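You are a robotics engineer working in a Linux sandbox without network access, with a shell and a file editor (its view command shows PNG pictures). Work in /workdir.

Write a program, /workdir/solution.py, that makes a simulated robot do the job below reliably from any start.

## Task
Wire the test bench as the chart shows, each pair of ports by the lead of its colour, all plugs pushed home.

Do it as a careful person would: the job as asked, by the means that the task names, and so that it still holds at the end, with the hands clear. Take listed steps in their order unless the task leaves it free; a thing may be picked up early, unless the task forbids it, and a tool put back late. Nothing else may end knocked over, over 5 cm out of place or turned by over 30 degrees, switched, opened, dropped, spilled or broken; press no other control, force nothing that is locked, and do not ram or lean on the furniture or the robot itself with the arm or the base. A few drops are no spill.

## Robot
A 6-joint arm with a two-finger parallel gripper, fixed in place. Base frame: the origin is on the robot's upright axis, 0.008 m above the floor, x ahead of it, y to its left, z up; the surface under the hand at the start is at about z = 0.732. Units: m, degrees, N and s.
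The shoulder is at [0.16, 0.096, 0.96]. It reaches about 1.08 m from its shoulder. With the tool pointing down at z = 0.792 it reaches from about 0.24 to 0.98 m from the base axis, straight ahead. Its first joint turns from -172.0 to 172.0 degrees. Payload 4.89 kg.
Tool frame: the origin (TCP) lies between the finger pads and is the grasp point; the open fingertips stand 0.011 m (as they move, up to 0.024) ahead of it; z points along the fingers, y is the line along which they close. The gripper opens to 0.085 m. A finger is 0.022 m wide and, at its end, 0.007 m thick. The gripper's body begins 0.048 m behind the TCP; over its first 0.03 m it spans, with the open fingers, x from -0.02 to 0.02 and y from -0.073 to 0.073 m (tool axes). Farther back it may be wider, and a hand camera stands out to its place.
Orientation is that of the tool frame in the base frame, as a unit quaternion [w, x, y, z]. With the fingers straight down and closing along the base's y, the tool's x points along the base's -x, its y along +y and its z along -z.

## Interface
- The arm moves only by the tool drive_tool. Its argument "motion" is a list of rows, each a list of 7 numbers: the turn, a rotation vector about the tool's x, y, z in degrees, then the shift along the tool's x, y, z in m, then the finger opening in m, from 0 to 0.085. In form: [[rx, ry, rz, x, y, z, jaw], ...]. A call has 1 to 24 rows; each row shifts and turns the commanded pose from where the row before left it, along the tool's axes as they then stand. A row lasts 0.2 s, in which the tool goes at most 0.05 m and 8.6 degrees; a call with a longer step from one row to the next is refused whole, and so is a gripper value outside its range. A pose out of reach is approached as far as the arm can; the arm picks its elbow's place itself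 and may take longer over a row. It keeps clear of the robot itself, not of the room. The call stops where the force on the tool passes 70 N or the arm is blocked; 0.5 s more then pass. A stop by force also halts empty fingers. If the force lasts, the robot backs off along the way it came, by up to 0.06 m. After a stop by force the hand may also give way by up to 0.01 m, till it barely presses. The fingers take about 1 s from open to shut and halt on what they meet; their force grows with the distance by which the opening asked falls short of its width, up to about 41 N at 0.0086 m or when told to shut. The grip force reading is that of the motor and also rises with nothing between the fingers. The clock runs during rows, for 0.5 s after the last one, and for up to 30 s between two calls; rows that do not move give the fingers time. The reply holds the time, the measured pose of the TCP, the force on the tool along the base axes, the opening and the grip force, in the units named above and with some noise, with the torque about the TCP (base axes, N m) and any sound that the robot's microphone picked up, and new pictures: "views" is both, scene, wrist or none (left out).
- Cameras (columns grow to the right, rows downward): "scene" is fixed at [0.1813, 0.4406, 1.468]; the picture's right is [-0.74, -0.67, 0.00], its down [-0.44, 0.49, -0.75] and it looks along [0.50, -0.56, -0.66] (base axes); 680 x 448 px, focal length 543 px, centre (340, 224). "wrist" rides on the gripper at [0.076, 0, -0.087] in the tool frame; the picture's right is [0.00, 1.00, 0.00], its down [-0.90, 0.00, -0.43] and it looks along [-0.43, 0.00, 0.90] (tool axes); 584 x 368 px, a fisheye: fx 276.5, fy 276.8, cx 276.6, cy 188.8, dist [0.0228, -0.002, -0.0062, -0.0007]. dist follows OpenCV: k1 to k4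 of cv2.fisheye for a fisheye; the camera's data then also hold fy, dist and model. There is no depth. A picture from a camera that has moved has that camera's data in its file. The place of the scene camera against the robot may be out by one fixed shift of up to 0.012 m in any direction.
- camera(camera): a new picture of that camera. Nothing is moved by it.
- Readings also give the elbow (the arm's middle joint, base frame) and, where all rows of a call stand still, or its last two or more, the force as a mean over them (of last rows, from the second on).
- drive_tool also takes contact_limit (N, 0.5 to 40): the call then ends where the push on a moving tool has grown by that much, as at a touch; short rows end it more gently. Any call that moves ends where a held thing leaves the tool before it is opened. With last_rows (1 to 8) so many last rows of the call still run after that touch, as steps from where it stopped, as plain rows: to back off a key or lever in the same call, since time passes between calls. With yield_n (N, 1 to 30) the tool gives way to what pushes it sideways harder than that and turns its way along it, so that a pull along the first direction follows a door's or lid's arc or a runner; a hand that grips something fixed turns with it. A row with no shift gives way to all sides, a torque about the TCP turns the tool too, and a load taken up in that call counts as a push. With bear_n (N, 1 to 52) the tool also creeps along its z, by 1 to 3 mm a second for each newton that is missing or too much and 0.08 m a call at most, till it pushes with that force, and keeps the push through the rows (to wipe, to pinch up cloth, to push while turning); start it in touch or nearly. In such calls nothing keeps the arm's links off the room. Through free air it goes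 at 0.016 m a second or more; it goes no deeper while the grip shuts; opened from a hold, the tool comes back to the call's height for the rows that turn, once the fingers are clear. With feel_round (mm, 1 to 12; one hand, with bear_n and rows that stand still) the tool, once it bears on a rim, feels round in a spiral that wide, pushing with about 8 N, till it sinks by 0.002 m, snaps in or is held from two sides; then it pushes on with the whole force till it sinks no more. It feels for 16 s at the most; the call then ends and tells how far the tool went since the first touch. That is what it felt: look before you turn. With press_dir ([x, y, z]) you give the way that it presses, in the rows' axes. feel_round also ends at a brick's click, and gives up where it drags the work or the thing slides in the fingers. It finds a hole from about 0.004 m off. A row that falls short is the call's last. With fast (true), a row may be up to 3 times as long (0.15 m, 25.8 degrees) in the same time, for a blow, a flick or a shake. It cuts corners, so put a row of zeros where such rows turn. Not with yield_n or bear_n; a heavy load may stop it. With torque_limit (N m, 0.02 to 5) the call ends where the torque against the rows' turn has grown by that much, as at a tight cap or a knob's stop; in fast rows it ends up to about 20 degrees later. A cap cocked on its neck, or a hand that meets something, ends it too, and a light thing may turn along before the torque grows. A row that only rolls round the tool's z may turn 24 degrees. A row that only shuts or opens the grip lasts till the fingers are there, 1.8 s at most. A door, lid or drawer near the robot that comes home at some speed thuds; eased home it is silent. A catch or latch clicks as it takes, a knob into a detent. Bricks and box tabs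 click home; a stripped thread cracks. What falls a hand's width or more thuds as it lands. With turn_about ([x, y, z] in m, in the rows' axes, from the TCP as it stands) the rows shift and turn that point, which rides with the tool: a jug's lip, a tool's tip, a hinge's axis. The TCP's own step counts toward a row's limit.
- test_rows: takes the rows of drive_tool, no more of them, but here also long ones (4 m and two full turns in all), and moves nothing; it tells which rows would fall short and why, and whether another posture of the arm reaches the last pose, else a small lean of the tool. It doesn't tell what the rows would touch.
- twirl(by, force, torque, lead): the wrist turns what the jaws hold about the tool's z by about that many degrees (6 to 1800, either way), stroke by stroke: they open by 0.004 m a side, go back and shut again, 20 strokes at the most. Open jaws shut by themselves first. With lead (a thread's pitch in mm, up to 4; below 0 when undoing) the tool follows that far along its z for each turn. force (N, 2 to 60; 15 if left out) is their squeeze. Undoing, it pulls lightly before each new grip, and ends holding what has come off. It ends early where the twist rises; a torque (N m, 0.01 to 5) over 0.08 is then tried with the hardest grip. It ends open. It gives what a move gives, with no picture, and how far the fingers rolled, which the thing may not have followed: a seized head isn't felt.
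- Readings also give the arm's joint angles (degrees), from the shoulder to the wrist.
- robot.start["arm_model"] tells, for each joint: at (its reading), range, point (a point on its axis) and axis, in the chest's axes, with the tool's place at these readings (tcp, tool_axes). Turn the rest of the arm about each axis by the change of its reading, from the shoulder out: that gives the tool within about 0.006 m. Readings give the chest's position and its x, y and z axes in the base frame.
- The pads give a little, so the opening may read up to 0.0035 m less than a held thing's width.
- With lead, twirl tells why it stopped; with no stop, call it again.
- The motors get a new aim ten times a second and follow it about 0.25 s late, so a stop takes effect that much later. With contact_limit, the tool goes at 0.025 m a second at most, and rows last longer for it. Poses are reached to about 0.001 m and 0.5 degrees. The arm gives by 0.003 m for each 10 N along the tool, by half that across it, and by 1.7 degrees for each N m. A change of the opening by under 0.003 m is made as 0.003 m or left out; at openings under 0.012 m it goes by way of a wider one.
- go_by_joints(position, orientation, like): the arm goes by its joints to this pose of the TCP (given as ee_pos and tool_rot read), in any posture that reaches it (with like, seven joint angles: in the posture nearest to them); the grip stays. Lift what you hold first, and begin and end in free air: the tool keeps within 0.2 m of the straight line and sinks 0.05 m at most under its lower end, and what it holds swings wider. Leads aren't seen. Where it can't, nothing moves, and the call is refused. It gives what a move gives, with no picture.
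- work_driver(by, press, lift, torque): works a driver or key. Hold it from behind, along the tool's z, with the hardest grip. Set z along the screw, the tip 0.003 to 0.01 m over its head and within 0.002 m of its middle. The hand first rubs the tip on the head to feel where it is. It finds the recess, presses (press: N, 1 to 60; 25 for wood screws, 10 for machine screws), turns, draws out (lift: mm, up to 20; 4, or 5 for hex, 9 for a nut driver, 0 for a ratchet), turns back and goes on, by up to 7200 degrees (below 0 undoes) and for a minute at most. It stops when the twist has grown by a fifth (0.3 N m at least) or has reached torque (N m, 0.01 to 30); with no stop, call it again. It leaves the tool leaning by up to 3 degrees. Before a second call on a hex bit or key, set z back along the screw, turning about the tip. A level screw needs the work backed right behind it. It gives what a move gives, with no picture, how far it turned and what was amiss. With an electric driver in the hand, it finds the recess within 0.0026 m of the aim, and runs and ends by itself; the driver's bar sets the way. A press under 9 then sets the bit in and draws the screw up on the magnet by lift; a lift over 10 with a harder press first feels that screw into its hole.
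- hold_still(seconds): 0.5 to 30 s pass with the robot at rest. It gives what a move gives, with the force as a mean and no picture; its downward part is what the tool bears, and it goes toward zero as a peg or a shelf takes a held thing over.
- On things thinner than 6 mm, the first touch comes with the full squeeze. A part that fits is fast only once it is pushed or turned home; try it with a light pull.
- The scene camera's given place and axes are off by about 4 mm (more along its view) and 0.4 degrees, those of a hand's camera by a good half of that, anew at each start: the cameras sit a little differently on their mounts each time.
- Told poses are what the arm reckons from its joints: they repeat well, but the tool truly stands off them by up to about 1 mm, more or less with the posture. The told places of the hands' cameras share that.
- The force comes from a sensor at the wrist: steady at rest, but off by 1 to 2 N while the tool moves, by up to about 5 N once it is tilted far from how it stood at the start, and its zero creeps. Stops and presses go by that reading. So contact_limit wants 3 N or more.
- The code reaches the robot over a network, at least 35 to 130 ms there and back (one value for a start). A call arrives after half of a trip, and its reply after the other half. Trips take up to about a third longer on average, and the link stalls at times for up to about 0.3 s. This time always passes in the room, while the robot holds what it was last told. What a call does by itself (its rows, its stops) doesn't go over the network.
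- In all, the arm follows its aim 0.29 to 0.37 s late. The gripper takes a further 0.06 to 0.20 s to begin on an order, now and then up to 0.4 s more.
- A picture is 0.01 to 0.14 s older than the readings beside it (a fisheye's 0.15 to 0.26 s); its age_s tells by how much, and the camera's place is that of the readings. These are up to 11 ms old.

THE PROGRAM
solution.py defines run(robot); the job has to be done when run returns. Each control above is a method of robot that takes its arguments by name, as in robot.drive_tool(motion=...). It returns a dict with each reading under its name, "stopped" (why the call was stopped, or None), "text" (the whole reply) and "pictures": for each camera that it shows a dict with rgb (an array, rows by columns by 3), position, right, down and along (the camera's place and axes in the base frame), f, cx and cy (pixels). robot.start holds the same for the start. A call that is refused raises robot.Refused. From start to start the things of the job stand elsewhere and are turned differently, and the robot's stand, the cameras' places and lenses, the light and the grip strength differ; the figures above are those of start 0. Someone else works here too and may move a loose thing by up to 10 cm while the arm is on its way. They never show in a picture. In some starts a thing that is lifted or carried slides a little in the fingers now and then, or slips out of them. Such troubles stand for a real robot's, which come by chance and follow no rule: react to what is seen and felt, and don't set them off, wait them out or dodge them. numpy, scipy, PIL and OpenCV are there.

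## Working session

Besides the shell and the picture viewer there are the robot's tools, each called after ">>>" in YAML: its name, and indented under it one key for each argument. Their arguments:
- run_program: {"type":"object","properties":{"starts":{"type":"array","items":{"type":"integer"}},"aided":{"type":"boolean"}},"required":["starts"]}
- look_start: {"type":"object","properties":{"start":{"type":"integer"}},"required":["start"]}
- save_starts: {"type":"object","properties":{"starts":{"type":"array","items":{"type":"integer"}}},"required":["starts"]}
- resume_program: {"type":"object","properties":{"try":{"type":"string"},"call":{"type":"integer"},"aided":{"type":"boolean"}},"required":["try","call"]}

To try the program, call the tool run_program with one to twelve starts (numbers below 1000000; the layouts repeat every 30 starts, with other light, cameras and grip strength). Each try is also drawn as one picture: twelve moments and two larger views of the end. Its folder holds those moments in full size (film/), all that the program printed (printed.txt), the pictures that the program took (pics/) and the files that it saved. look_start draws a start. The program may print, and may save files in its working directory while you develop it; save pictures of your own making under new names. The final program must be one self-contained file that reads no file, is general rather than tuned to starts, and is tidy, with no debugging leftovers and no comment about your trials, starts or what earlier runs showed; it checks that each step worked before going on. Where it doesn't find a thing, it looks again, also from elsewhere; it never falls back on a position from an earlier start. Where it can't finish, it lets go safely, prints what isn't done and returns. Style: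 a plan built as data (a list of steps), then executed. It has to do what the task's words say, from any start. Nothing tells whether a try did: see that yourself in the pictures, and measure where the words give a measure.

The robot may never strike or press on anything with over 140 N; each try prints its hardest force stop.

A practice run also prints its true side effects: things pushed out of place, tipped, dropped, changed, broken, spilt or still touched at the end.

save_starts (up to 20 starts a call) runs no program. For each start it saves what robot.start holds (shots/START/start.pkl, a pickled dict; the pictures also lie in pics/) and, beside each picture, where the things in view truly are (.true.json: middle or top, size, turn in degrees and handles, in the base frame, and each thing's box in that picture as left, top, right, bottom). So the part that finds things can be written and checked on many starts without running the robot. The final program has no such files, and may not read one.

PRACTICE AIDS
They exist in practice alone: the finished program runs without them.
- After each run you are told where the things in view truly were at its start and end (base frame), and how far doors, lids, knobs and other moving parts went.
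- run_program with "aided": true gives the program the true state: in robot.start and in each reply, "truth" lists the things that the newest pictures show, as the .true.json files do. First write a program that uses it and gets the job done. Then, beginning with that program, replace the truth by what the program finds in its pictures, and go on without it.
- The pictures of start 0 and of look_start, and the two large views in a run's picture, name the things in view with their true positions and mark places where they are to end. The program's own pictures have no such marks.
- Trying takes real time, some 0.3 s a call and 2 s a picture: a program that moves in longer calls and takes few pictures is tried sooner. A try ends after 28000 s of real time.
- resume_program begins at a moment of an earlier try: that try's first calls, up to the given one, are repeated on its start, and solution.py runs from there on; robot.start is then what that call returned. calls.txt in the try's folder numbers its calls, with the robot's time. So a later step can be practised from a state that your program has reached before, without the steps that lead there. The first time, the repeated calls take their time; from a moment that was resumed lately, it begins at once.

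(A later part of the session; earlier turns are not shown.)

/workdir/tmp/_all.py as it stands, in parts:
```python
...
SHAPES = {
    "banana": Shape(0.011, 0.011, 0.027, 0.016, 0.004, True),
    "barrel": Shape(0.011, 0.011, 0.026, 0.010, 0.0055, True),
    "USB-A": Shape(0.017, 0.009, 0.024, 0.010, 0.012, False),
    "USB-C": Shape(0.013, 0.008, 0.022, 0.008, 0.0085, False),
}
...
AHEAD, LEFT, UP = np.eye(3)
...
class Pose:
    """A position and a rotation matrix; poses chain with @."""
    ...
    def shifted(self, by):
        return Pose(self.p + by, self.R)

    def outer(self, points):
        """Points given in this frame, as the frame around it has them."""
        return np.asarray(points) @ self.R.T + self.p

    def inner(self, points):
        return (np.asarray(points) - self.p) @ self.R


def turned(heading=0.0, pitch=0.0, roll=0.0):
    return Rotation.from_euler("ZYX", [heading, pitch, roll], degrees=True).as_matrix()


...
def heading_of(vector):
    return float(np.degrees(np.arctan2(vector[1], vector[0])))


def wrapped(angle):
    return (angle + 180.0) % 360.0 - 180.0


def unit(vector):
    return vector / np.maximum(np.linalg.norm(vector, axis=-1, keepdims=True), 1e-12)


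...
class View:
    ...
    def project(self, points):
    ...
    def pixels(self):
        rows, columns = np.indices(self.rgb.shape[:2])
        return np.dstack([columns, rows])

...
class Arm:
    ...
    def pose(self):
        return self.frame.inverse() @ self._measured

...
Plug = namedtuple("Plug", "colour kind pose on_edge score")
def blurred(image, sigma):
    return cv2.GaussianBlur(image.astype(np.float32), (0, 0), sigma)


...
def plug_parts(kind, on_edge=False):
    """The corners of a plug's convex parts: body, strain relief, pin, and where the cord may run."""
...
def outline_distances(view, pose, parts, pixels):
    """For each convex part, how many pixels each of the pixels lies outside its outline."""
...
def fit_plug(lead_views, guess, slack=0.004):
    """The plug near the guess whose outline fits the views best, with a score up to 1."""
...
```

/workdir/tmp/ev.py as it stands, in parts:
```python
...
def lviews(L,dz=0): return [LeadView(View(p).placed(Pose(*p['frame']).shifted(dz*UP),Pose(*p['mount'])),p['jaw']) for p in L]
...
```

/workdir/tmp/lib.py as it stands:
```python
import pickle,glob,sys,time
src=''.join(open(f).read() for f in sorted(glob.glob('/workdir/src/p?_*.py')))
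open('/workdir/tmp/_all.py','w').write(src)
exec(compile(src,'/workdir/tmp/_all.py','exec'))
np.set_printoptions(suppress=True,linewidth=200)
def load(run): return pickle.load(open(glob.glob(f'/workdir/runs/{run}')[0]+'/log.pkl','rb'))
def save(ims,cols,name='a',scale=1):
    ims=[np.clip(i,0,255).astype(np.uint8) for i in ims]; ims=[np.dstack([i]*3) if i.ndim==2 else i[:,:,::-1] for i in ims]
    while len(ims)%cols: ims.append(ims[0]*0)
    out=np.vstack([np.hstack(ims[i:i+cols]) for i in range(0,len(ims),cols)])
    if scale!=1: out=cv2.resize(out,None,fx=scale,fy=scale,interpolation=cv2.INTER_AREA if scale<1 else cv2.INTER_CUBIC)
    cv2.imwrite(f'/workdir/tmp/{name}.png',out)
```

View /workdir/tmp/a.png

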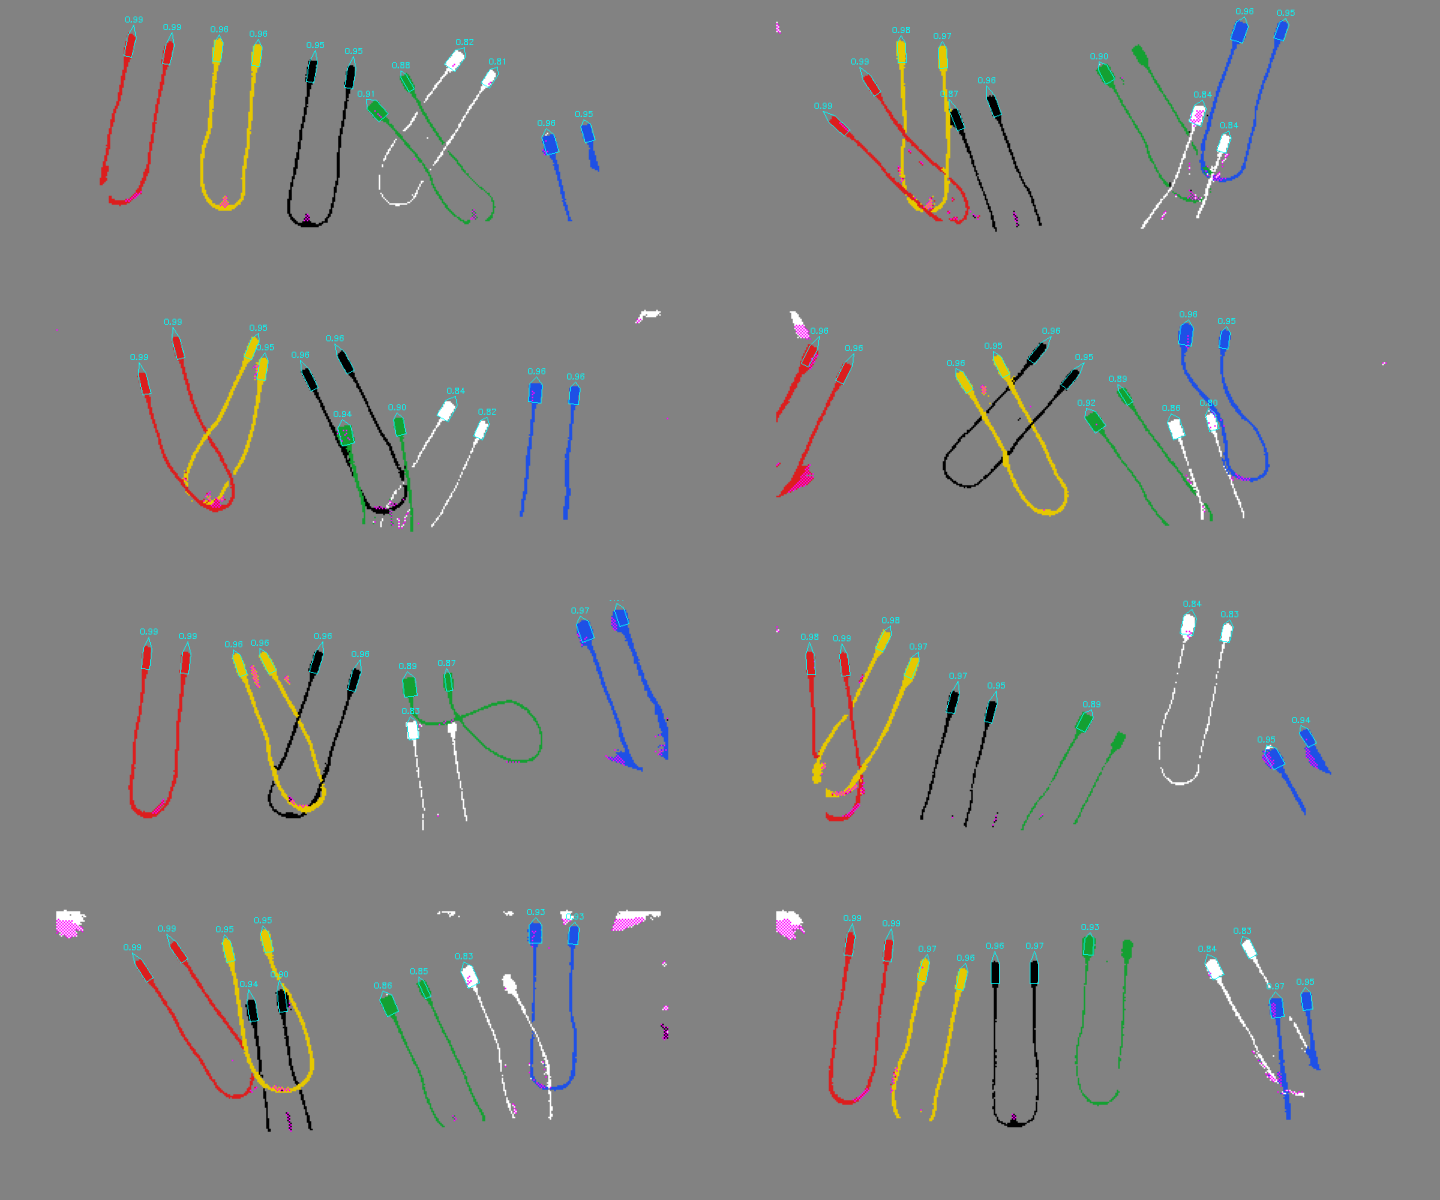

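```bash
cd /workdir; cat > tmp/t.py <<'E'
from ev import *
R={}
for s in (1,4,8,14,15,20,22,24):
    L=[p for p in load(f'007_start{s}') if p['tag']=='survey']; V=lviews(L,-.001); fr=Pose(*L[0]['frame']).shifted(-.001*UP)
    T={(t['name'],tuple(t['centre'])):t for p in L for t in p['truth'] if 'plug' in t['name']}
    for t in T.values():
        kind=min(SHAPES,key=lambda k:abs(SHAPES[k].pin+SHAPES[k].length-t['size'][2])); sh=SHAPES[kind]; col=t['name'].split()[0]
        hd=(t['yaw']+90-heading_of(fr.R[:,0])+90)%180-90
        p=fit_plug(V,Plug(col,kind,Pose(fr.inner(t['centre']),turned(hd))@Pose((sh.length-sh.pin)/2*AHEAD),False,0))
        v=min(V,key=lambda v:np.linalg.norm(v.view.pose.p-p.pose.p)+1-v.valid[tuple(np.clip(v.view.project(p.pose.outer([-.03,0,0])).astype(int)[::-1],0,367))])
        px=v.view.pixels().reshape(-1,2); c=v.view.project(p.pose.outer([-sh.length/2,0,0])); px=px[np.linalg.norm(px-c,axis=1)<30]
        parts=plug_parts(kind)
        if col=='white': parts[0][:,2]=np.maximum(parts[0][:,2],.001)
        d=outline_distances(v.view,p.pose,parts,px); ax=unit(v.view.project(p.pose.p)-c); al=(px-c)@ax
        own=v.maps[col][px[:,1],px[:,0]]; out=[]
        for m in (abs(al)<7,(al>9)&(abs((px-c)@[ax[1],-ax[0]])<4),(al<-9)&(d[1]>1)):
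            m=m&(abs(d[0])<3); out.append(6*own[m].mean()-3)
        rgb=blurred(v.view.rgb,.6); smp=rgb[v.valid][::7]; tab=np.median(smp[smp.sum(1)>=np.median(smp.sum(1))],0); hsv=cv2.cvtColor(rgb/tab,cv2.COLOR_RGB2HSV)[px[:,1],px[:,0]]
        hsv[:,0]=wrapped(hsv[:,0]-100)+100
        R.setdefault((col,kind),[]).append([*out,*np.median(hsv[d[0]<-2],0),*np.median(hsv[(abs(d[0])<.3)&(abs(al)<7)],0)[1:]])
for k,v in sorted(R.items()): print(k,len(v),np.nanmedian(v,0).round(2),np.nanstd(v,0).round(2))
E
python3 tmp/t.py 2>&1 | grep -v -i warn
```

```text
('black', 'banana') 16 [ 0.05  0.29 -0.73 34.81  0.02  0.29  0.02  0.49] [  0.39   0.22   0.22 108.43   0.     0.02   0.01   0.04]
('green', 'USB-A') 8 [ -1.    -0.48  -1.18 134.01   0.51   0.79   0.19   0.69] [0.35 0.32 0.32 1.04 0.03 0.04 0.08 0.06]
('green', 'USB-C') 8 [ -0.95  -0.15  -1.57 134.02   0.52   0.74   0.18   0.7 ] [0.2  0.34 0.33 0.86 0.03 0.04 0.03 0.05]
('red', 'banana') 16 [ 0.08  0.56 -1.1   1.86  0.68  0.93  0.34  0.76] [0.07 0.16 0.28 0.38 0.01 0.03 0.02 0.06]
('white', 'USB-A') 8 [-0.89 -0.33 -0.8  35.37  0.05  1.17  0.02  0.87] [ 0.17  1.42  0.35 79.74  0.01  0.05  0.    0.03]
('white', 'USB-C') 8 [-0.93  0.37 -1.26 32.91  0.04  1.13  0.03  0.86] [ 0.39  1.97  0.51 59.4   0.01  0.05  0.07  0.06]
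('yellow', 'barrel') 16 [ 0.45  0.87 -0.4  46.65  0.74  1.05  0.43  0.78] [0.08 0.19 0.24 0.74 0.01 0.02 0.03 0.05]
```

```bash
cd /workdir && wc -l src/*.py tmp/*.py && cat src/p1_data.py src/p2_geom.py
```

```text
   38 src/base0.py
   28 src/cam0.py
   32 src/dev.py
   36 src/exp1.py
   23 src/exp2.py
   73 src/p1_data.py
  173 src/p2_geom.py
  117 src/p3_bench.py
  236 src/p4_leads.py
  599 tmp/_all.py
   24 tmp/coarse.py
    4 tmp/ed.py
   36 tmp/ev.py
   12 tmp/lib.py
   12 tmp/m.py
   13 tmp/show.py
   21 tmp/t.py
 1477 total
"""Wires the test bench as its chart shows.

Lengths are in metres, angles in degrees.  Once the bench is found, all work is done in the
bench frame: the origin lies on the table under the supply's minus port, x points into the
fronts of the devices, y to the left along them, z up.
"""
import copy
from collections import namedtuple

import cv2
import numpy as np
from scipy import ndimage
from scipy.optimize import least_squares
from scipy.spatial import cKDTree
from scipy.spatial.transform import Rotation

# The chart: lead, port, port.
CHART = [
    ("yellow", "SUPPLY 12 V", "TESTER 12 V"),
    ("black", "SUPPLY -", "BOOT BOX -"),
    ("red", "SUPPLY +", "BOOT BOX +"),
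    ("white", "HUB 3", "PHONE A"),
    ("blue", "HUB 1", "PHONE B"),
    ("green", "HUB 4", "PHONE C"),
]

# A plug's origin is its shoulder, where the pin leaves the body; its x runs along the pin.
Shape = namedtuple("Shape", "width height length pin pin_width round")
SHAPES = {
    "banana": Shape(0.011, 0.011, 0.027, 0.016, 0.004, True),
    "barrel": Shape(0.011, 0.011, 0.026, 0.010, 0.0055, True),
    "USB-A": Shape(0.017, 0.009, 0.024, 0.010, 0.012, False),
    "USB-C": Shape(0.013, 0.008, 0.022, 0.008, 0.0085, False),
}

PORT_HEIGHT = 0.034
DARK, RED, METAL = (42, 42, 40), (150, 50, 45), (120, 120, 118)
Port = namedtuple("Port", "y kind collar")
PORTS = {
    "TESTER 12 V": Port(0.115, "barrel", None),
    "SUPPLY 12 V": Port(0.036, "barrel", None),
    "SUPPLY -": Port(0.0, "banana", DARK),
    "SUPPLY +": Port(-0.036, "banana", RED),
    "BOOT BOX +": Port(-0.097, "banana", RED),
    "BOOT BOX -": Port(-0.133, "banana", DARK),
    "HUB 1": Port(-0.197, "USB-A", None),
    "HUB 2": Port(-0.229, "USB-A", None),
    "HUB 3": Port(-0.261, "USB-A", None),
    "HUB 4": Port(-0.293, "USB-A", None),
    "PHONE A": Port(-0.374, "USB-C", None),
    "PHONE B": Port(-0.448, "USB-C", None),
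    "PHONE C": Port(-0.522, "USB-C", None),
}

# The fronts of the devices.
Front = namedtuple("Front", "right left bottom top colour")
FRONTS = {
    "tester": Front(0.075, 0.155, 0.002, 0.058, (70, 72, 75)),
    "supply": Front(-0.055, 0.055, 0.002, 0.145, (172, 172, 160)),
    "boot box": Front(-0.155, -0.075, 0.002, 0.058, (182, 104, 50)),
    "hub": Front(-0.315, -0.175, 0.002, 0.056, (48, 49, 47)),
    "phone stand": Front(-0.557, -0.335, 0.0, 0.027, (105, 106, 104)),
    "phone A": Front(-0.407, -0.341, 0.027, 0.043, (86, 56, 108)),
    "phone B": Front(-0.478, -0.417, 0.027, 0.043, (162, 98, 112)),
    "phone C": Front(-0.552, -0.490, 0.027, 0.043, (48, 116, 120)),
}
KNOBS_Y, KNOB_HEIGHT, KNOB_RADIUS, KNOB_LENGTH = (-0.026, 0.026), 0.080, 0.009, 0.012

AHEAD, LEFT, UP = np.eye(3)


class GiveUp(Exception):
    """The job can't go on."""


# ---------------------------------------------------------------- geometry and cameras

class Pose:
    """A position and a rotation matrix; poses chain with @."""

    def __init__(self, p=(0.0, 0.0, 0.0), R=np.eye(3)):
        self.p, self.R = np.array(p, float), np.array(R, float)

    def __matmul__(self, other):
        return Pose(self.p + self.R @ other.p, self.R @ other.R)

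    def inverse(self):
        return Pose(-self.R.T @ self.p, self.R.T)

    def shifted(self, by):
        return Pose(self.p + by, self.R)

    def outer(self, points):
        """Points given in this frame, as the frame around it has them."""
        return np.asarray(points) @ self.R.T + self.p

    def inner(self, points):
        return (np.asarray(points) - self.p) @ self.R


def turned(heading=0.0, pitch=0.0, roll=0.0):
    return Rotation.from_euler("ZYX", [heading, pitch, roll], degrees=True).as_matrix()


def hand_down(heading=0.0, tilt=0.0):
    """Fingers down and tilted toward the heading, with the camera behind them."""
    return turned(heading, 180.0 - tilt)


def heading_of(vector):
    return float(np.degrees(np.arctan2(vector[1], vector[0])))


def wrapped(angle):
    return (angle + 180.0) % 360.0 - 180.0


def unit(vector):
    return vector / np.maximum(np.linalg.norm(vector, axis=-1, keepdims=True), 1e-12)


def grid(xs, ys, zs):
    """All combinations as points; an axis given by a single number is left out of the shape."""
    return np.squeeze(np.stack(np.meshgrid(xs, ys, zs, indexing="ij"), -1))


def span(half, step):
    count = int(round(half / step))
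    return np.arange(-count, count + 1) * step


class View:
    """A picture with its camera."""

    def __init__(self, picture):
        self.rgb = np.ascontiguousarray(picture["rgb"], np.float32)
        axes = np.column_stack([picture["right"], picture["down"], picture["along"]])
        self.told = self.pose = Pose(picture["position"], axes)
        self.focal = np.array([picture["f"], picture.get("fy", picture["f"])])
        self.centre = np.array([picture["cx"], picture["cy"]])
        self.lens = [*picture["dist"][::-1], 1.0] if picture.get("model") == "fisheye" else None

    def placed(self, frame, mount):
        """The same view in another frame, with the error of the camera's mount taken out."""
        view = copy.copy(self)
        view.pose = frame.inverse() @ self.told @ mount
        return view

    def project(self, points):
        q = self.pose.inner(points)
        if self.lens is None:
            scale = 1.0 / np.maximum(q[..., 2], 1e-3)
        else:
            off_axis = np.maximum(np.hypot(q[..., 0], q[..., 1]), 1e-9)
            angle = np.arctan2(off_axis, q[..., 2])
            scale = angle * np.polyval(self.lens, angle * angle) / off_axis
        return q[..., :2] * scale[..., None] * self.focal + self.centre

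    def pixels(self):
        rows, columns = np.indices(self.rgb.shape[:2])
        return np.dstack([columns, rows])

    def rays(self):
        """The direction of each pixel of a fisheye picture."""
        offset = (self.pixels() - self.centre) / self.focal
        angles = np.linspace(0.0, 1.4, 200)
        bent = angles * np.polyval(self.lens, angles ** 2)
        angle = np.interp(np.linalg.norm(offset, axis=-1, keepdims=True), bent, angles)
        return np.dstack([unit(offset) * np.sin(angle), np.cos(angle)]) @ self.pose.R.T

    def sample(self, points, image=None):
        """What the picture, or an image made from it, shows at a 2-D array of points."""
        pixels = self.project(points).astype(np.float32)
        return cv2.remap(self.rgb if image is None else image, pixels, None, cv2.INTER_LINEAR)


def clear_of_hand(pixels, jaw=0.0):
    """Whether these pixels of a wrist picture show the room rather than the hand or the lens's rim."""
    column, row = pixels[..., 0] - 278, pixels[..., 1]
    hand_begins = np.interp(abs(column) - 1200 * jaw, [42, 50, 90, 240], [206, 258, 264, 350])
    return (row > 1) & (row < hand_begins) & (abs(column) < 275) & (np.hypot(column, row - 189) < 290)


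# ---------------------------------------------------------------- the arm

class Arm:
    """Moves the tool between poses of the work frame and keeps the newest readings."""

    def __init__(self, robot):
        self.robot = robot
        self.frame, self.mount = Pose(), Pose()
        self.sounds = ""
        self._read(robot.start)
        self._aim = self._measured
        self.jaw = min(self.opening, 0.085)

    def _read(self, reply):
        w, x, y, z = reply["tool_rot"]
        self._measured = Pose(reply["ee_pos"], Rotation.from_quat([x, y, z, w]).as_matrix())
        self.reply, self.opening = reply, reply["grip_width"]
        self.sounds += str(reply.get("heard") or "")

    @property
    def pose(self):
        return self.frame.inverse() @ self._measured

    @property
    def aim(self):
        return self.frame.inverse() @ self._aim

    @property
    def force(self):
        return self.frame.R.T @ self.reply.get("mean force", self.reply["force"])

    def move(self, *path, jaw=None, step=0.04, rest=0, **options):
        """Goes through the poses in straight lines; False if it was stopped on the way."""
        self.jaw = self.jaw if jaw is None else jaw
        rows, start = [], self.aim
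        for goal in path or [start]:
            leg = start.inverse() @ goal
            turn = Rotation.from_matrix(leg.R).as_rotvec(degrees=True)
            count = int(max(np.linalg.norm(leg.p) / step, np.linalg.norm(turn) / 8.0)) + 1
            for i in range(count):
                so_far = Rotation.from_rotvec(turn * i / count, degrees=True)
                rows.append([*(turn / count), *so_far.inv().apply(leg.p / count), self.jaw])
            start = goal
        rows = np.array(rows + [[0.0] * 6 + [self.jaw]] * rest).tolist()
        views = options.pop("views", None)
        while rows:
            batch, rows = rows[:24], rows[24:]
            if views and not rows:
                options["views"] = views
            self._read(self.robot.drive_tool(motion=batch, **options))
            if self.reply["stopped"]:
                self._aim = self._measured
                return False
        self._aim = self.frame @ start
        return True

    def look(self, *path, **options):
        """The wrist camera's view from the end of the path."""
        if self.move(*path, rest=2, views="wrist", **options):
            picture = self.reply["pictures"]["wrist"]
        else:
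            picture = self.robot.camera(camera="wrist")["pictures"]["wrist"]
        return View(picture).placed(self.frame, self.mount)
```

```bash
cd /workdir && cat src/p3_bench.py src/p4_leads.py
```

```text
# ---------------------------------------------------------------- finding the bench

def colour_patches(points, hsv, hue, spread, saturation):
    """Middle and cell count of each patch of one colour in a picture laid out over points."""
    mask = (abs(wrapped(hsv[..., 0] - hue)) < spread) & (hsv[..., 1] > saturation) & (hsv[..., 2] > 40)
    labels, count = ndimage.label(ndimage.binary_dilation(mask, iterations=2))
    patches = [points[mask & (labels == i + 1)] for i in range(count)]
    return [(patch.mean(0), len(patch)) for patch in patches if len(patch) > 12]


def spot_bench(view, table_z):
    """A rough bench frame from the orange boot box and the purple phone, or None."""
    points = grid(np.arange(-0.2, 1.2, 0.004), span(1.1, 0.004), table_z + 0.04)
    hsv = cv2.cvtColor(view.placed(Pose(), Pose()).sample(points), cv2.COLOR_RGB2HSV)
    phones = colour_patches(points, hsv, 275, 22, 0.33)
    pairs = [(min(box_size, 300) * phone_size, box, phone)
             for box, box_size in colour_patches(points, hsv, 24, 11, 0.55) if box_size > 100
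             for phone, phone_size in phones if abs(np.linalg.norm(box - phone) - 0.262) < 0.06]
    if not pairs:
        return None
    _, box, phone = max(pairs, key=lambda pair: pair[0])
    middle = Pose((box + phone) / 2, turned(heading_of(box - phone) - 90))
    return middle @ Pose([-0.035, 0.245, -0.04])


def paint_fronts(points):
    """The colours that the fronts of the devices have at these points of the plane x = 0."""
    y, z = points[..., 1], points[..., 2]
    image = np.full(points.shape, 175, np.float32)
    for front in FRONTS.values():
        image[(y > front.right) & (y < front.left) & (z > front.bottom)] = front.colour
    for port in PORTS.values():
        shape, across, up = SHAPES[port.kind], abs(y - port.y), abs(z - PORT_HEIGHT)
        if port.collar:
            image[np.hypot(across, up) < 0.0095] = FRONTS["supply"].colour
            image[np.hypot(across, up) < 0.0083] = port.collar
        if shape.round:
            outside = np.hypot(across, up) - shape.pin_width / 2
        else:
            outside = np.maximum(across - shape.pin_width / 2, up - shape.pin_width * 0.18)
        image[outside < 0.0013] = METAL
        image[outside < 0.0004] = (34, 34, 33)
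    return image


def align_fronts(views, frame):
    """The frame near the given one in which the fronts look most like they should, and how much."""
    points = np.vstack([grid(0.0, np.arange(f.right + 0.004, f.left, 0.008), np.arange(f.bottom + 0.004, min(f.top, 0.06), 0.008)).reshape(-1, 3)
                        for f in FRONTS.values()] + [grid(-0.012, np.arange(-0.55, 0.15, 0.008), 0.0)])
    tints = np.array([[0.3, 0.3, 0.3], [1.0, -1.0, 0.0], [0.5, 0.5, -1.0]], np.float32).T

    def pattern(colours):
        colours = colours @ tints
        return unit((colours - colours.mean(-2, keepdims=True)).reshape(*colours.shape[:-2], -1))

    model = pattern(paint_fronts(points))
    for step, count in ((0.014, 5), (0.006, 2), (0.003, 2), (0.0015, 2)):
        images = [cv2.GaussianBlur(view.rgb, (0, 0), 0.5 + 200 * step) for view in views]
        shifts = grid(span(count * step, step), span(count * step, step), span(2 * step, step)).reshape(-1, 3)
        results = []
        for turn in span(count * step, step) * 150:
            swung = frame @ Pose(-0.2 * LEFT, turned(turn)) @ Pose(0.2 * LEFT)
            scores = np.mean([pattern(view.placed(swung, Pose()).sample(points + shifts[:, None], image)) @ model
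                              for view, image in zip(views, images)], 0)
            results.append((swung @ Pose(shifts[scores.argmax()]), scores.max()))
        frame, likeness = max(results, key=lambda result: result[1])
    return frame, likeness


def port_place(name):
    return np.array([0.0, PORTS[name].y, PORT_HEIGHT])


def match_port(view, place, reach):
    """The pixel at which the view shows the port expected within reach of place, or None."""
    cell, sight = 0.0002, place - view.pose.p
    patch, area = (place + grid(0.0, span(0.011 + extra, cell), span(0.006 + extra, cell)) for extra in (0, reach))
    if not clear_of_hand(view.project(patch[::10, ::10])).all() or unit(sight)[0] < 0.45:
        return None
    blur = 0.7 * np.linalg.norm(sight) / view.focal[0] / cell
    model = cv2.GaussianBlur(paint_fronts(patch), (0, 0), blur)
    score = cv2.matchTemplate(view.sample(area), model, cv2.TM_CCOEFF_NORMED)
    i, j = np.unravel_index(score.argmax(), score.shape)
    if score[i, j] < 0.7 or not (0 < i < len(score) - 1 and 0 < j < len(score) - 1):
        return None
    shift = [index - (len(score) - 1) / 2 + (c - a) / (2 * (2 * b - a - c) + 1e-9)
             for index, (a, b, c) in ((i, score[i - 1:i + 2, j]), (j, score[i, j - 1:j + 2]))]
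    return view.project(place + cell * np.array([0.0, *shift]))


def fit_bench(views, frame, mount, reach):
    """Fits the bench frame and the camera's mount to the ports seen in the views.

    Returns them with the names of the ports, one for each sighting that agrees with the fit."""
    sightings, names = [], []
    for view in views:
        pixels = {name: match_port(view.placed(frame, mount), port_place(name), reach) for name in PORTS}
        seen = [name for name in PORTS if pixels[name] is not None]
        if seen:
            sightings.append((view, [port_place(name) for name in seen], [pixels[name] for name in seen]))
            names += seen
    if not sightings:
        return frame, mount, []

    def poses(x):
        return frame @ Pose(x[:3] / 1000, turned(x[3])), Pose(x[4:7] / 1000, turned(*x[7:]))

    def errors(x):
        return np.vstack([view.placed(*poses(x)).project(places) - pixels for view, places, pixels in sightings])

    def residuals(x):
        return np.r_[errors(x).ravel() / 0.4, x[4:7] / 4.0, x[7:] / 0.4]

    x = least_squares(residuals, np.zeros(10), loss="soft_l1").x
    return (*poses(x), [name for name, error in zip(names, errors(x)) if np.linalg.norm(error) < 1.5])


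# ---------------------------------------------------------------- seeing the leads

COLOURS = [colour for colour, _, _ in CHART]
HUES = {"red": (0, 20), "yellow": (49, 16), "green": (132, 26), "blue": (220, 20)}
CELL = 0.002
Plug = namedtuple("Plug", "colour kind pose on_edge score")


def blurred(image, sigma):
    return cv2.GaussianBlur(image.astype(np.float32), (0, 0), sigma)


def ramp(value, zero, one):
    return np.clip((value - zero) / (one - zero), 0.0, 1.0)


class LeadView:
    """A wrist view of the table that tells for each pixel how much it looks like each lead."""

    def __init__(self, view, jaw=0.0):
        self.view = view
        rays = view.rays()
        table_x = view.pose.p[0] + rays[..., 0] * view.pose.p[2] / np.maximum(-rays[..., 2], 0.05)
        self.valid = clear_of_hand(view.pixels(), jaw) & (table_x < -0.001) & (rays[..., 2] < -0.35)
        rgb = blurred(view.rgb, 0.6)
        samples = rgb[self.valid][::7]
        table = np.median(samples[samples.sum(1) >= np.median(samples.sum(1))], 0)
        hue, saturation, value = cv2.split(cv2.cvtColor(rgb / table, cv2.COLOR_RGB2HSV))
        grey = self.valid & (saturation < 0.2)

        def shade(image):
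            """How the bare table darkens toward the devices."""
            strips = np.where(grey & (abs(rays[..., 1]) < 0.6), np.minimum(-table_x / 0.003, 12).astype(int) + 1, 0)[:, ::3]
            present = np.unique(strips)[1:]
            return np.interp(-table_x / 0.003, present - 0.5, ndimage.median(image[:, ::3], strips, present))

        value = value / np.clip(shade(value), 0.4, 1.0)
        self.maps = {colour: ramp(saturation, 0.13, 0.53) * (abs(wrapped(hue - middle)) < spread) * (value > 0.2)
                     for colour, (middle, spread) in HUES.items()}
        self.maps["black"] = ramp(value, 0.64, 0.38) * ramp(saturation, 0.40, 0.26)
        plain = ndimage.binary_erosion(grey & (value > 0.55), np.ones((3, 3)))
        light = 0.37 * np.log((rgb + 8) / (290 - rgb)).mean(-1)
        self.maps["white"] = self._whiteness(rgb, light - shade(light), plain)
        self.taken = np.max(list(self.maps.values()), 0)

    @staticmethod
    def _whiteness(rgb, light, plain):
        """The white lead is a little brighter and warmer than the table, and has sharp edges."""
        def local(image, sigma):
            return blurred(image * plain, sigma) / (blurred(plain, sigma) + 1e-4)

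        warmth = np.log((rgb[..., :2].mean(-1) + 8) / (rgb[..., 2] + 8))
        warmer = np.clip(local(warmth, 1.0) - local(warmth, 14), -0.02, 0.03) * (rgb.max(-1) < 240)
        ridge = light - local(light, 4)
        white = plain * ramp(0.5 * ridge + 0.6 * (light - local(light, 18)) + 1.2 * warmer, 0.025, 0.11)
        edges = blurred(ridge * plain, 0.8) > 0.06
        return white * ndimage.binary_dilation(ndimage.binary_dilation(edges & (white > 0.9), iterations=20, mask=white > 0.5))


def carve(lead_views):
    """The cells of space that the views agree are taken, with their likeness to each lead."""
    middles = [lead_view.view.pose.p for lead_view in lead_views]
    low, high = np.min(middles, 0) - 0.16, np.max(middles, 0) + 0.16
    cells = grid(np.arange(-CELL, low[0], -CELL), np.arange(max(low[1], -0.61), min(high[1], 0.205), CELL), np.arange(CELL, 0.052, CELL)).reshape(-1, 3)
    seen, empty = np.zeros((2, len(cells)), np.int8)

    def lookup(lead_view, points):
        near = np.flatnonzero(abs(points[:, 1] - lead_view.view.pose.p[1]) < 0.24)
        height, width = lead_view.valid.shape
        column, row = np.clip(np.rint(lead_view.view.project(points[near])), 0, [width - 1, height - 1]).astype(int).T
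        valid = lead_view.valid[row, column]
        return near[valid], (row[valid], column[valid])

    for lead_view in lead_views:
        index, pixels = lookup(lead_view, cells)
        seen[index] += 1
        empty[index] += lead_view.taken[pixels] < 0.4
        cells, seen, empty = (a[empty < 2] for a in (cells, seen, empty))
    keep = (seen >= 2) & (empty <= (seen >= 5))
    cells, seen = cells[keep], seen[keep]
    likeness = np.zeros((len(cells), len(COLOURS)))
    for lead_view in lead_views:
        index, pixels = lookup(lead_view, cells)
        likeness[index] += np.column_stack([lead_view.maps[colour][pixels] for colour in COLOURS])
    likeness /= seen[:, None]
    keep = (likeness.max(1) > 0.42) & (likeness.max(1) > 0.6 * likeness.sum(1))
    return cells[keep], likeness[keep]


def ring(x, radius):
    angles = np.linspace(0, 2 * np.pi, 16, endpoint=False)
    return np.column_stack([np.full(16, x), radius * np.cos(angles), radius * np.sin(angles)])


def cross_section(kind, on_edge):
    """Width and height of a plug as it lies."""
    shape = SHAPES[kind]
    return (shape.height, shape.width) if on_edge else (shape.width, shape.height)


def plug_parts(kind, on_edge=False):
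    """The corners of a plug's convex parts: body, strain relief, pin, and where the cord may run."""
    shape, (width, height) = SHAPES[kind], cross_section(kind, on_edge)
    if shape.round:
        body = np.vstack([ring(0, width / 2), ring(-shape.length, width / 2)])
    else:
        body = grid([0, -shape.length], [-width / 2, width / 2], [0.0007 - height / 2, height / 2 - 0.0007]).reshape(-1, 3)
    relief = np.vstack([ring(-shape.length, 0.0032), ring(-shape.length - 0.01, 0.0024)])
    pin = np.vstack([ring(x, shape.pin_width / 2 + 0.001) for x in (0, shape.pin + 0.001)])
    cord = np.vstack([ring(-shape.length - 0.009, 0.004), ring(-shape.length - 0.02, 0.008)])
    return body, relief, pin, cord


def outline_distances(view, pose, parts, pixels):
    """For each convex part, how many pixels each of the pixels lies outside its outline."""
    origin, *ends = view.project(pose.outer(np.vstack([np.zeros(3), 0.001 * np.eye(3)]) - 0.012 * AHEAD))
    edges = np.array([np.arctan2(*(end - origin)[::-1]) for end in ends])
    angles = np.r_[edges[0] + np.arange(12) * np.pi / 6, edges[1:] + np.pi / 2, edges[1:] - np.pi / 2]
    normals = np.column_stack([np.cos(angles), np.sin(angles)])
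    along = normals @ pixels.T
    return [(along - (normals @ view.project(pose.outer(part)).T).max(1)[:, None]).max(0) for part in parts]


def outside_plug(plug, points):
    """How far points lie outside the plug, its pin and its strain relief."""
    shape, (width, height) = SHAPES[plug.kind], cross_section(plug.kind, plug.on_edge)
    x, y, z = plug.pose.inner(points).T
    half = np.where(x > 0.002, shape.pin_width / 2, np.where(x > -shape.length - 0.003, width / 2, 0.0035))
    return np.max([x - shape.pin, -x - shape.length - 0.01, abs(y) - half, abs(z) - height / 2], 0)


def fit_plug(lead_views, guess, slack=0.004):
    """The plug near the guess whose outline fits the views best, with a score up to 1."""
    parts, shape = plug_parts(guess.kind, guess.on_edge), SHAPES[guess.kind]
    resting = cross_section(guess.kind, guess.on_edge)[1] / 2
    if guess.colour == "white":  # its shaded lower part doesn't stand out from the table
        parts[0][:, 2] = np.maximum(parts[0][:, 2], 0.001)

    def windows_at(pose, margin):
        windows = []
        for lead_view in sorted(lead_views, key=lambda v: np.linalg.norm(v.view.pose.p - pose.p)):
            view = lead_view.view
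            corners = view.project(pose.outer(np.vstack(parts[:2])))
            reach = margin * view.focal[0] / np.linalg.norm(view.pose.p - pose.p)
            low = np.maximum(corners.min(0) - reach, 0).astype(int)
            high = np.maximum(corners.max(0) + reach + 2, 0).astype(int)
            pixels = np.argwhere(lead_view.valid[low[1]:high[1], low[0]:high[0]].T) + low
            body, relief, pin, cord = outline_distances(view, pose, parts, pixels)
            if (body < 0).sum() < 0.6 * cv2.contourArea(cv2.convexHull(corners[:len(parts[0])].astype(np.float32))) + 20:
                continue
            keep = (np.minimum(body, relief) < reach) & (cord > 0)
            if guess.colour not in HUES:  # the metal may look black or white
                keep &= (pin > 0) | (body < -1)
            at = tuple(pixels[keep].T[::-1])
            own = lead_view.maps[guess.colour][at]
            windows.append((view, pixels[keep], own, ramp(lead_view.taken[at] - own, 0.6, 0.2)))
            if len(windows) == 4:
                break
        return windows

    def pose_of(x):
        return Pose(x[:3] / 1000, turned(x[3], x[4])) @ Pose(shape.length / 2 * AHEAD)

    def distances(pose, view, pixels):
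        return np.minimum(*outline_distances(view, pose, parts[:2], pixels))

    def residuals(x):
        pose = pose_of(x)
        misfit = [(ramp(distances(pose, view, pixels), 1.1, -1.1) - own) * bare for view, pixels, own, bare in windows]
        return np.concatenate(misfit + [[0.8 * (x[2] - 1000 * resting), 0.35 * x[4]]])

    axis = guess.pose.R[:, 0]
    x = np.r_[1000 * guess.pose.outer(-shape.length / 2 * AHEAD), heading_of(axis), -np.degrees(np.arcsin(axis[2]))]
    for margin, rounds in ((slack, 5), (0.003, 3)):
        windows = windows_at(pose_of(x), margin)
        if not windows:
            return guess._replace(score=0.0)
        for _ in range(rounds):
            now = residuals(x)
            slopes = np.array([(residuals(x + nudge) - now) / 0.05 for nudge in 0.05 * np.eye(5)])
            x -= np.clip(np.linalg.solve(slopes @ slopes.T + 0.05 * np.eye(5), slopes @ now), -4, 4)
    distance = np.concatenate([distances(pose_of(x), view, pixels) for view, pixels, _, _ in windows])
    own, bare = (np.concatenate([window[i] for window in windows]) for i in (2, 3))
    model = ramp(distance, 1.1, -1.1)
    misfit = ramp(abs(model - own), 0.15, 0.85) * bare + 0.3 * model * (1 - bare)
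    return guess._replace(pose=pose_of(x), score=float(1 - misfit.sum() / (model.sum() + 1)))


def plug_guesses(cells, likeness, count):
    """Middle and heading of the places where the cells of one lead look most like a plug."""
    if len(cells) < 20:
        return []
    corner = cells[:, :2].min(0) - 0.03
    index = np.rint((cells[:, :2] - corner) / CELL).astype(int)
    plan = np.zeros(index.max(0) + 16, np.float32)
    np.maximum.at(plan, tuple(index.T), ramp(likeness, 0.3, 0.7))
    headings, scores = np.arange(0, 360, 10), []
    for heading in headings:
        x, y, _ = np.moveaxis(grid(span(0.03, CELL), span(0.03, CELL), 0.0) @ turned(heading), -1, 0)
        body, cord = (abs(x) < 0.011) & (abs(y) < 0.005), (abs(x + 0.02) < 0.006) & (abs(y) < 0.0015)
        bare = (abs(x + 0.02) < 0.004) & (abs(abs(y) - 0.007) < 0.002) | (abs(x) < 0.011) & (abs(abs(y) - 0.012) < 0.002)
        beyond = (abs(x - 0.023) < 0.006) & (abs(y) < 0.003)
        kernel = body / body.sum() + 0.4 * cord / cord.sum() - 0.7 * bare / bare.sum() - 0.3 * beyond / beyond.sum()
        scores.append(cv2.filter2D(plan, -1, kernel))
    best, turn = np.max(scores, 0), np.argmax(scores, 0)
    guesses = []
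    while len(guesses) < count and best.max() > 0.72:
        i, j = np.unravel_index(best.argmax(), best.shape)
        middle = corner + CELL * np.array([i, j])
        heights = cells[np.linalg.norm(cells[:, :2] - middle, axis=1) < 0.014, 2]
        guesses.append((np.array([*middle, np.percentile(heights, 30)]), headings[turn[i, j]]))
        cv2.ellipse(best, (int(j), int(i)), (4, 10), -float(headings[turn[i, j]]), 0, 360, 0, -1)
    return guesses


def find_plugs(lead_views, cells, likeness, colour, kinds):
    """At most one plug for each of the kinds, among the cells of one lead."""
    fits = []
    for middle, heading in plug_guesses(cells, likeness, len(kinds) + 2):
        for turn, on_edge in ((0, False), (180, False), (0, True)):
            tries = [fit_plug(lead_views, Plug(colour, kind, Pose(middle, turned(heading + turn)) @ Pose(SHAPES[kind].length / 2 * AHEAD), on_edge, 0.0))
                     for kind in set(kinds) if not (on_edge and SHAPES[kind].round)]
            fits += tries
            if any(plug.score > 0.9 for plug in tries):
                break
    plugs, wanted, used = [], list(kinds), []
    for plug in sorted(fits, key=lambda plug: -plug.score):
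        middle = plug.pose.outer([[-0.012, 0, 0]])
        if plug.score > 0.6 and all(outside_plug(other, middle)[0] > 0.002 for other in used):
            used.append(plug)
            if plug.kind in wanted:
                wanted.remove(plug.kind)
                plugs.append(plug)
    return plugs
```

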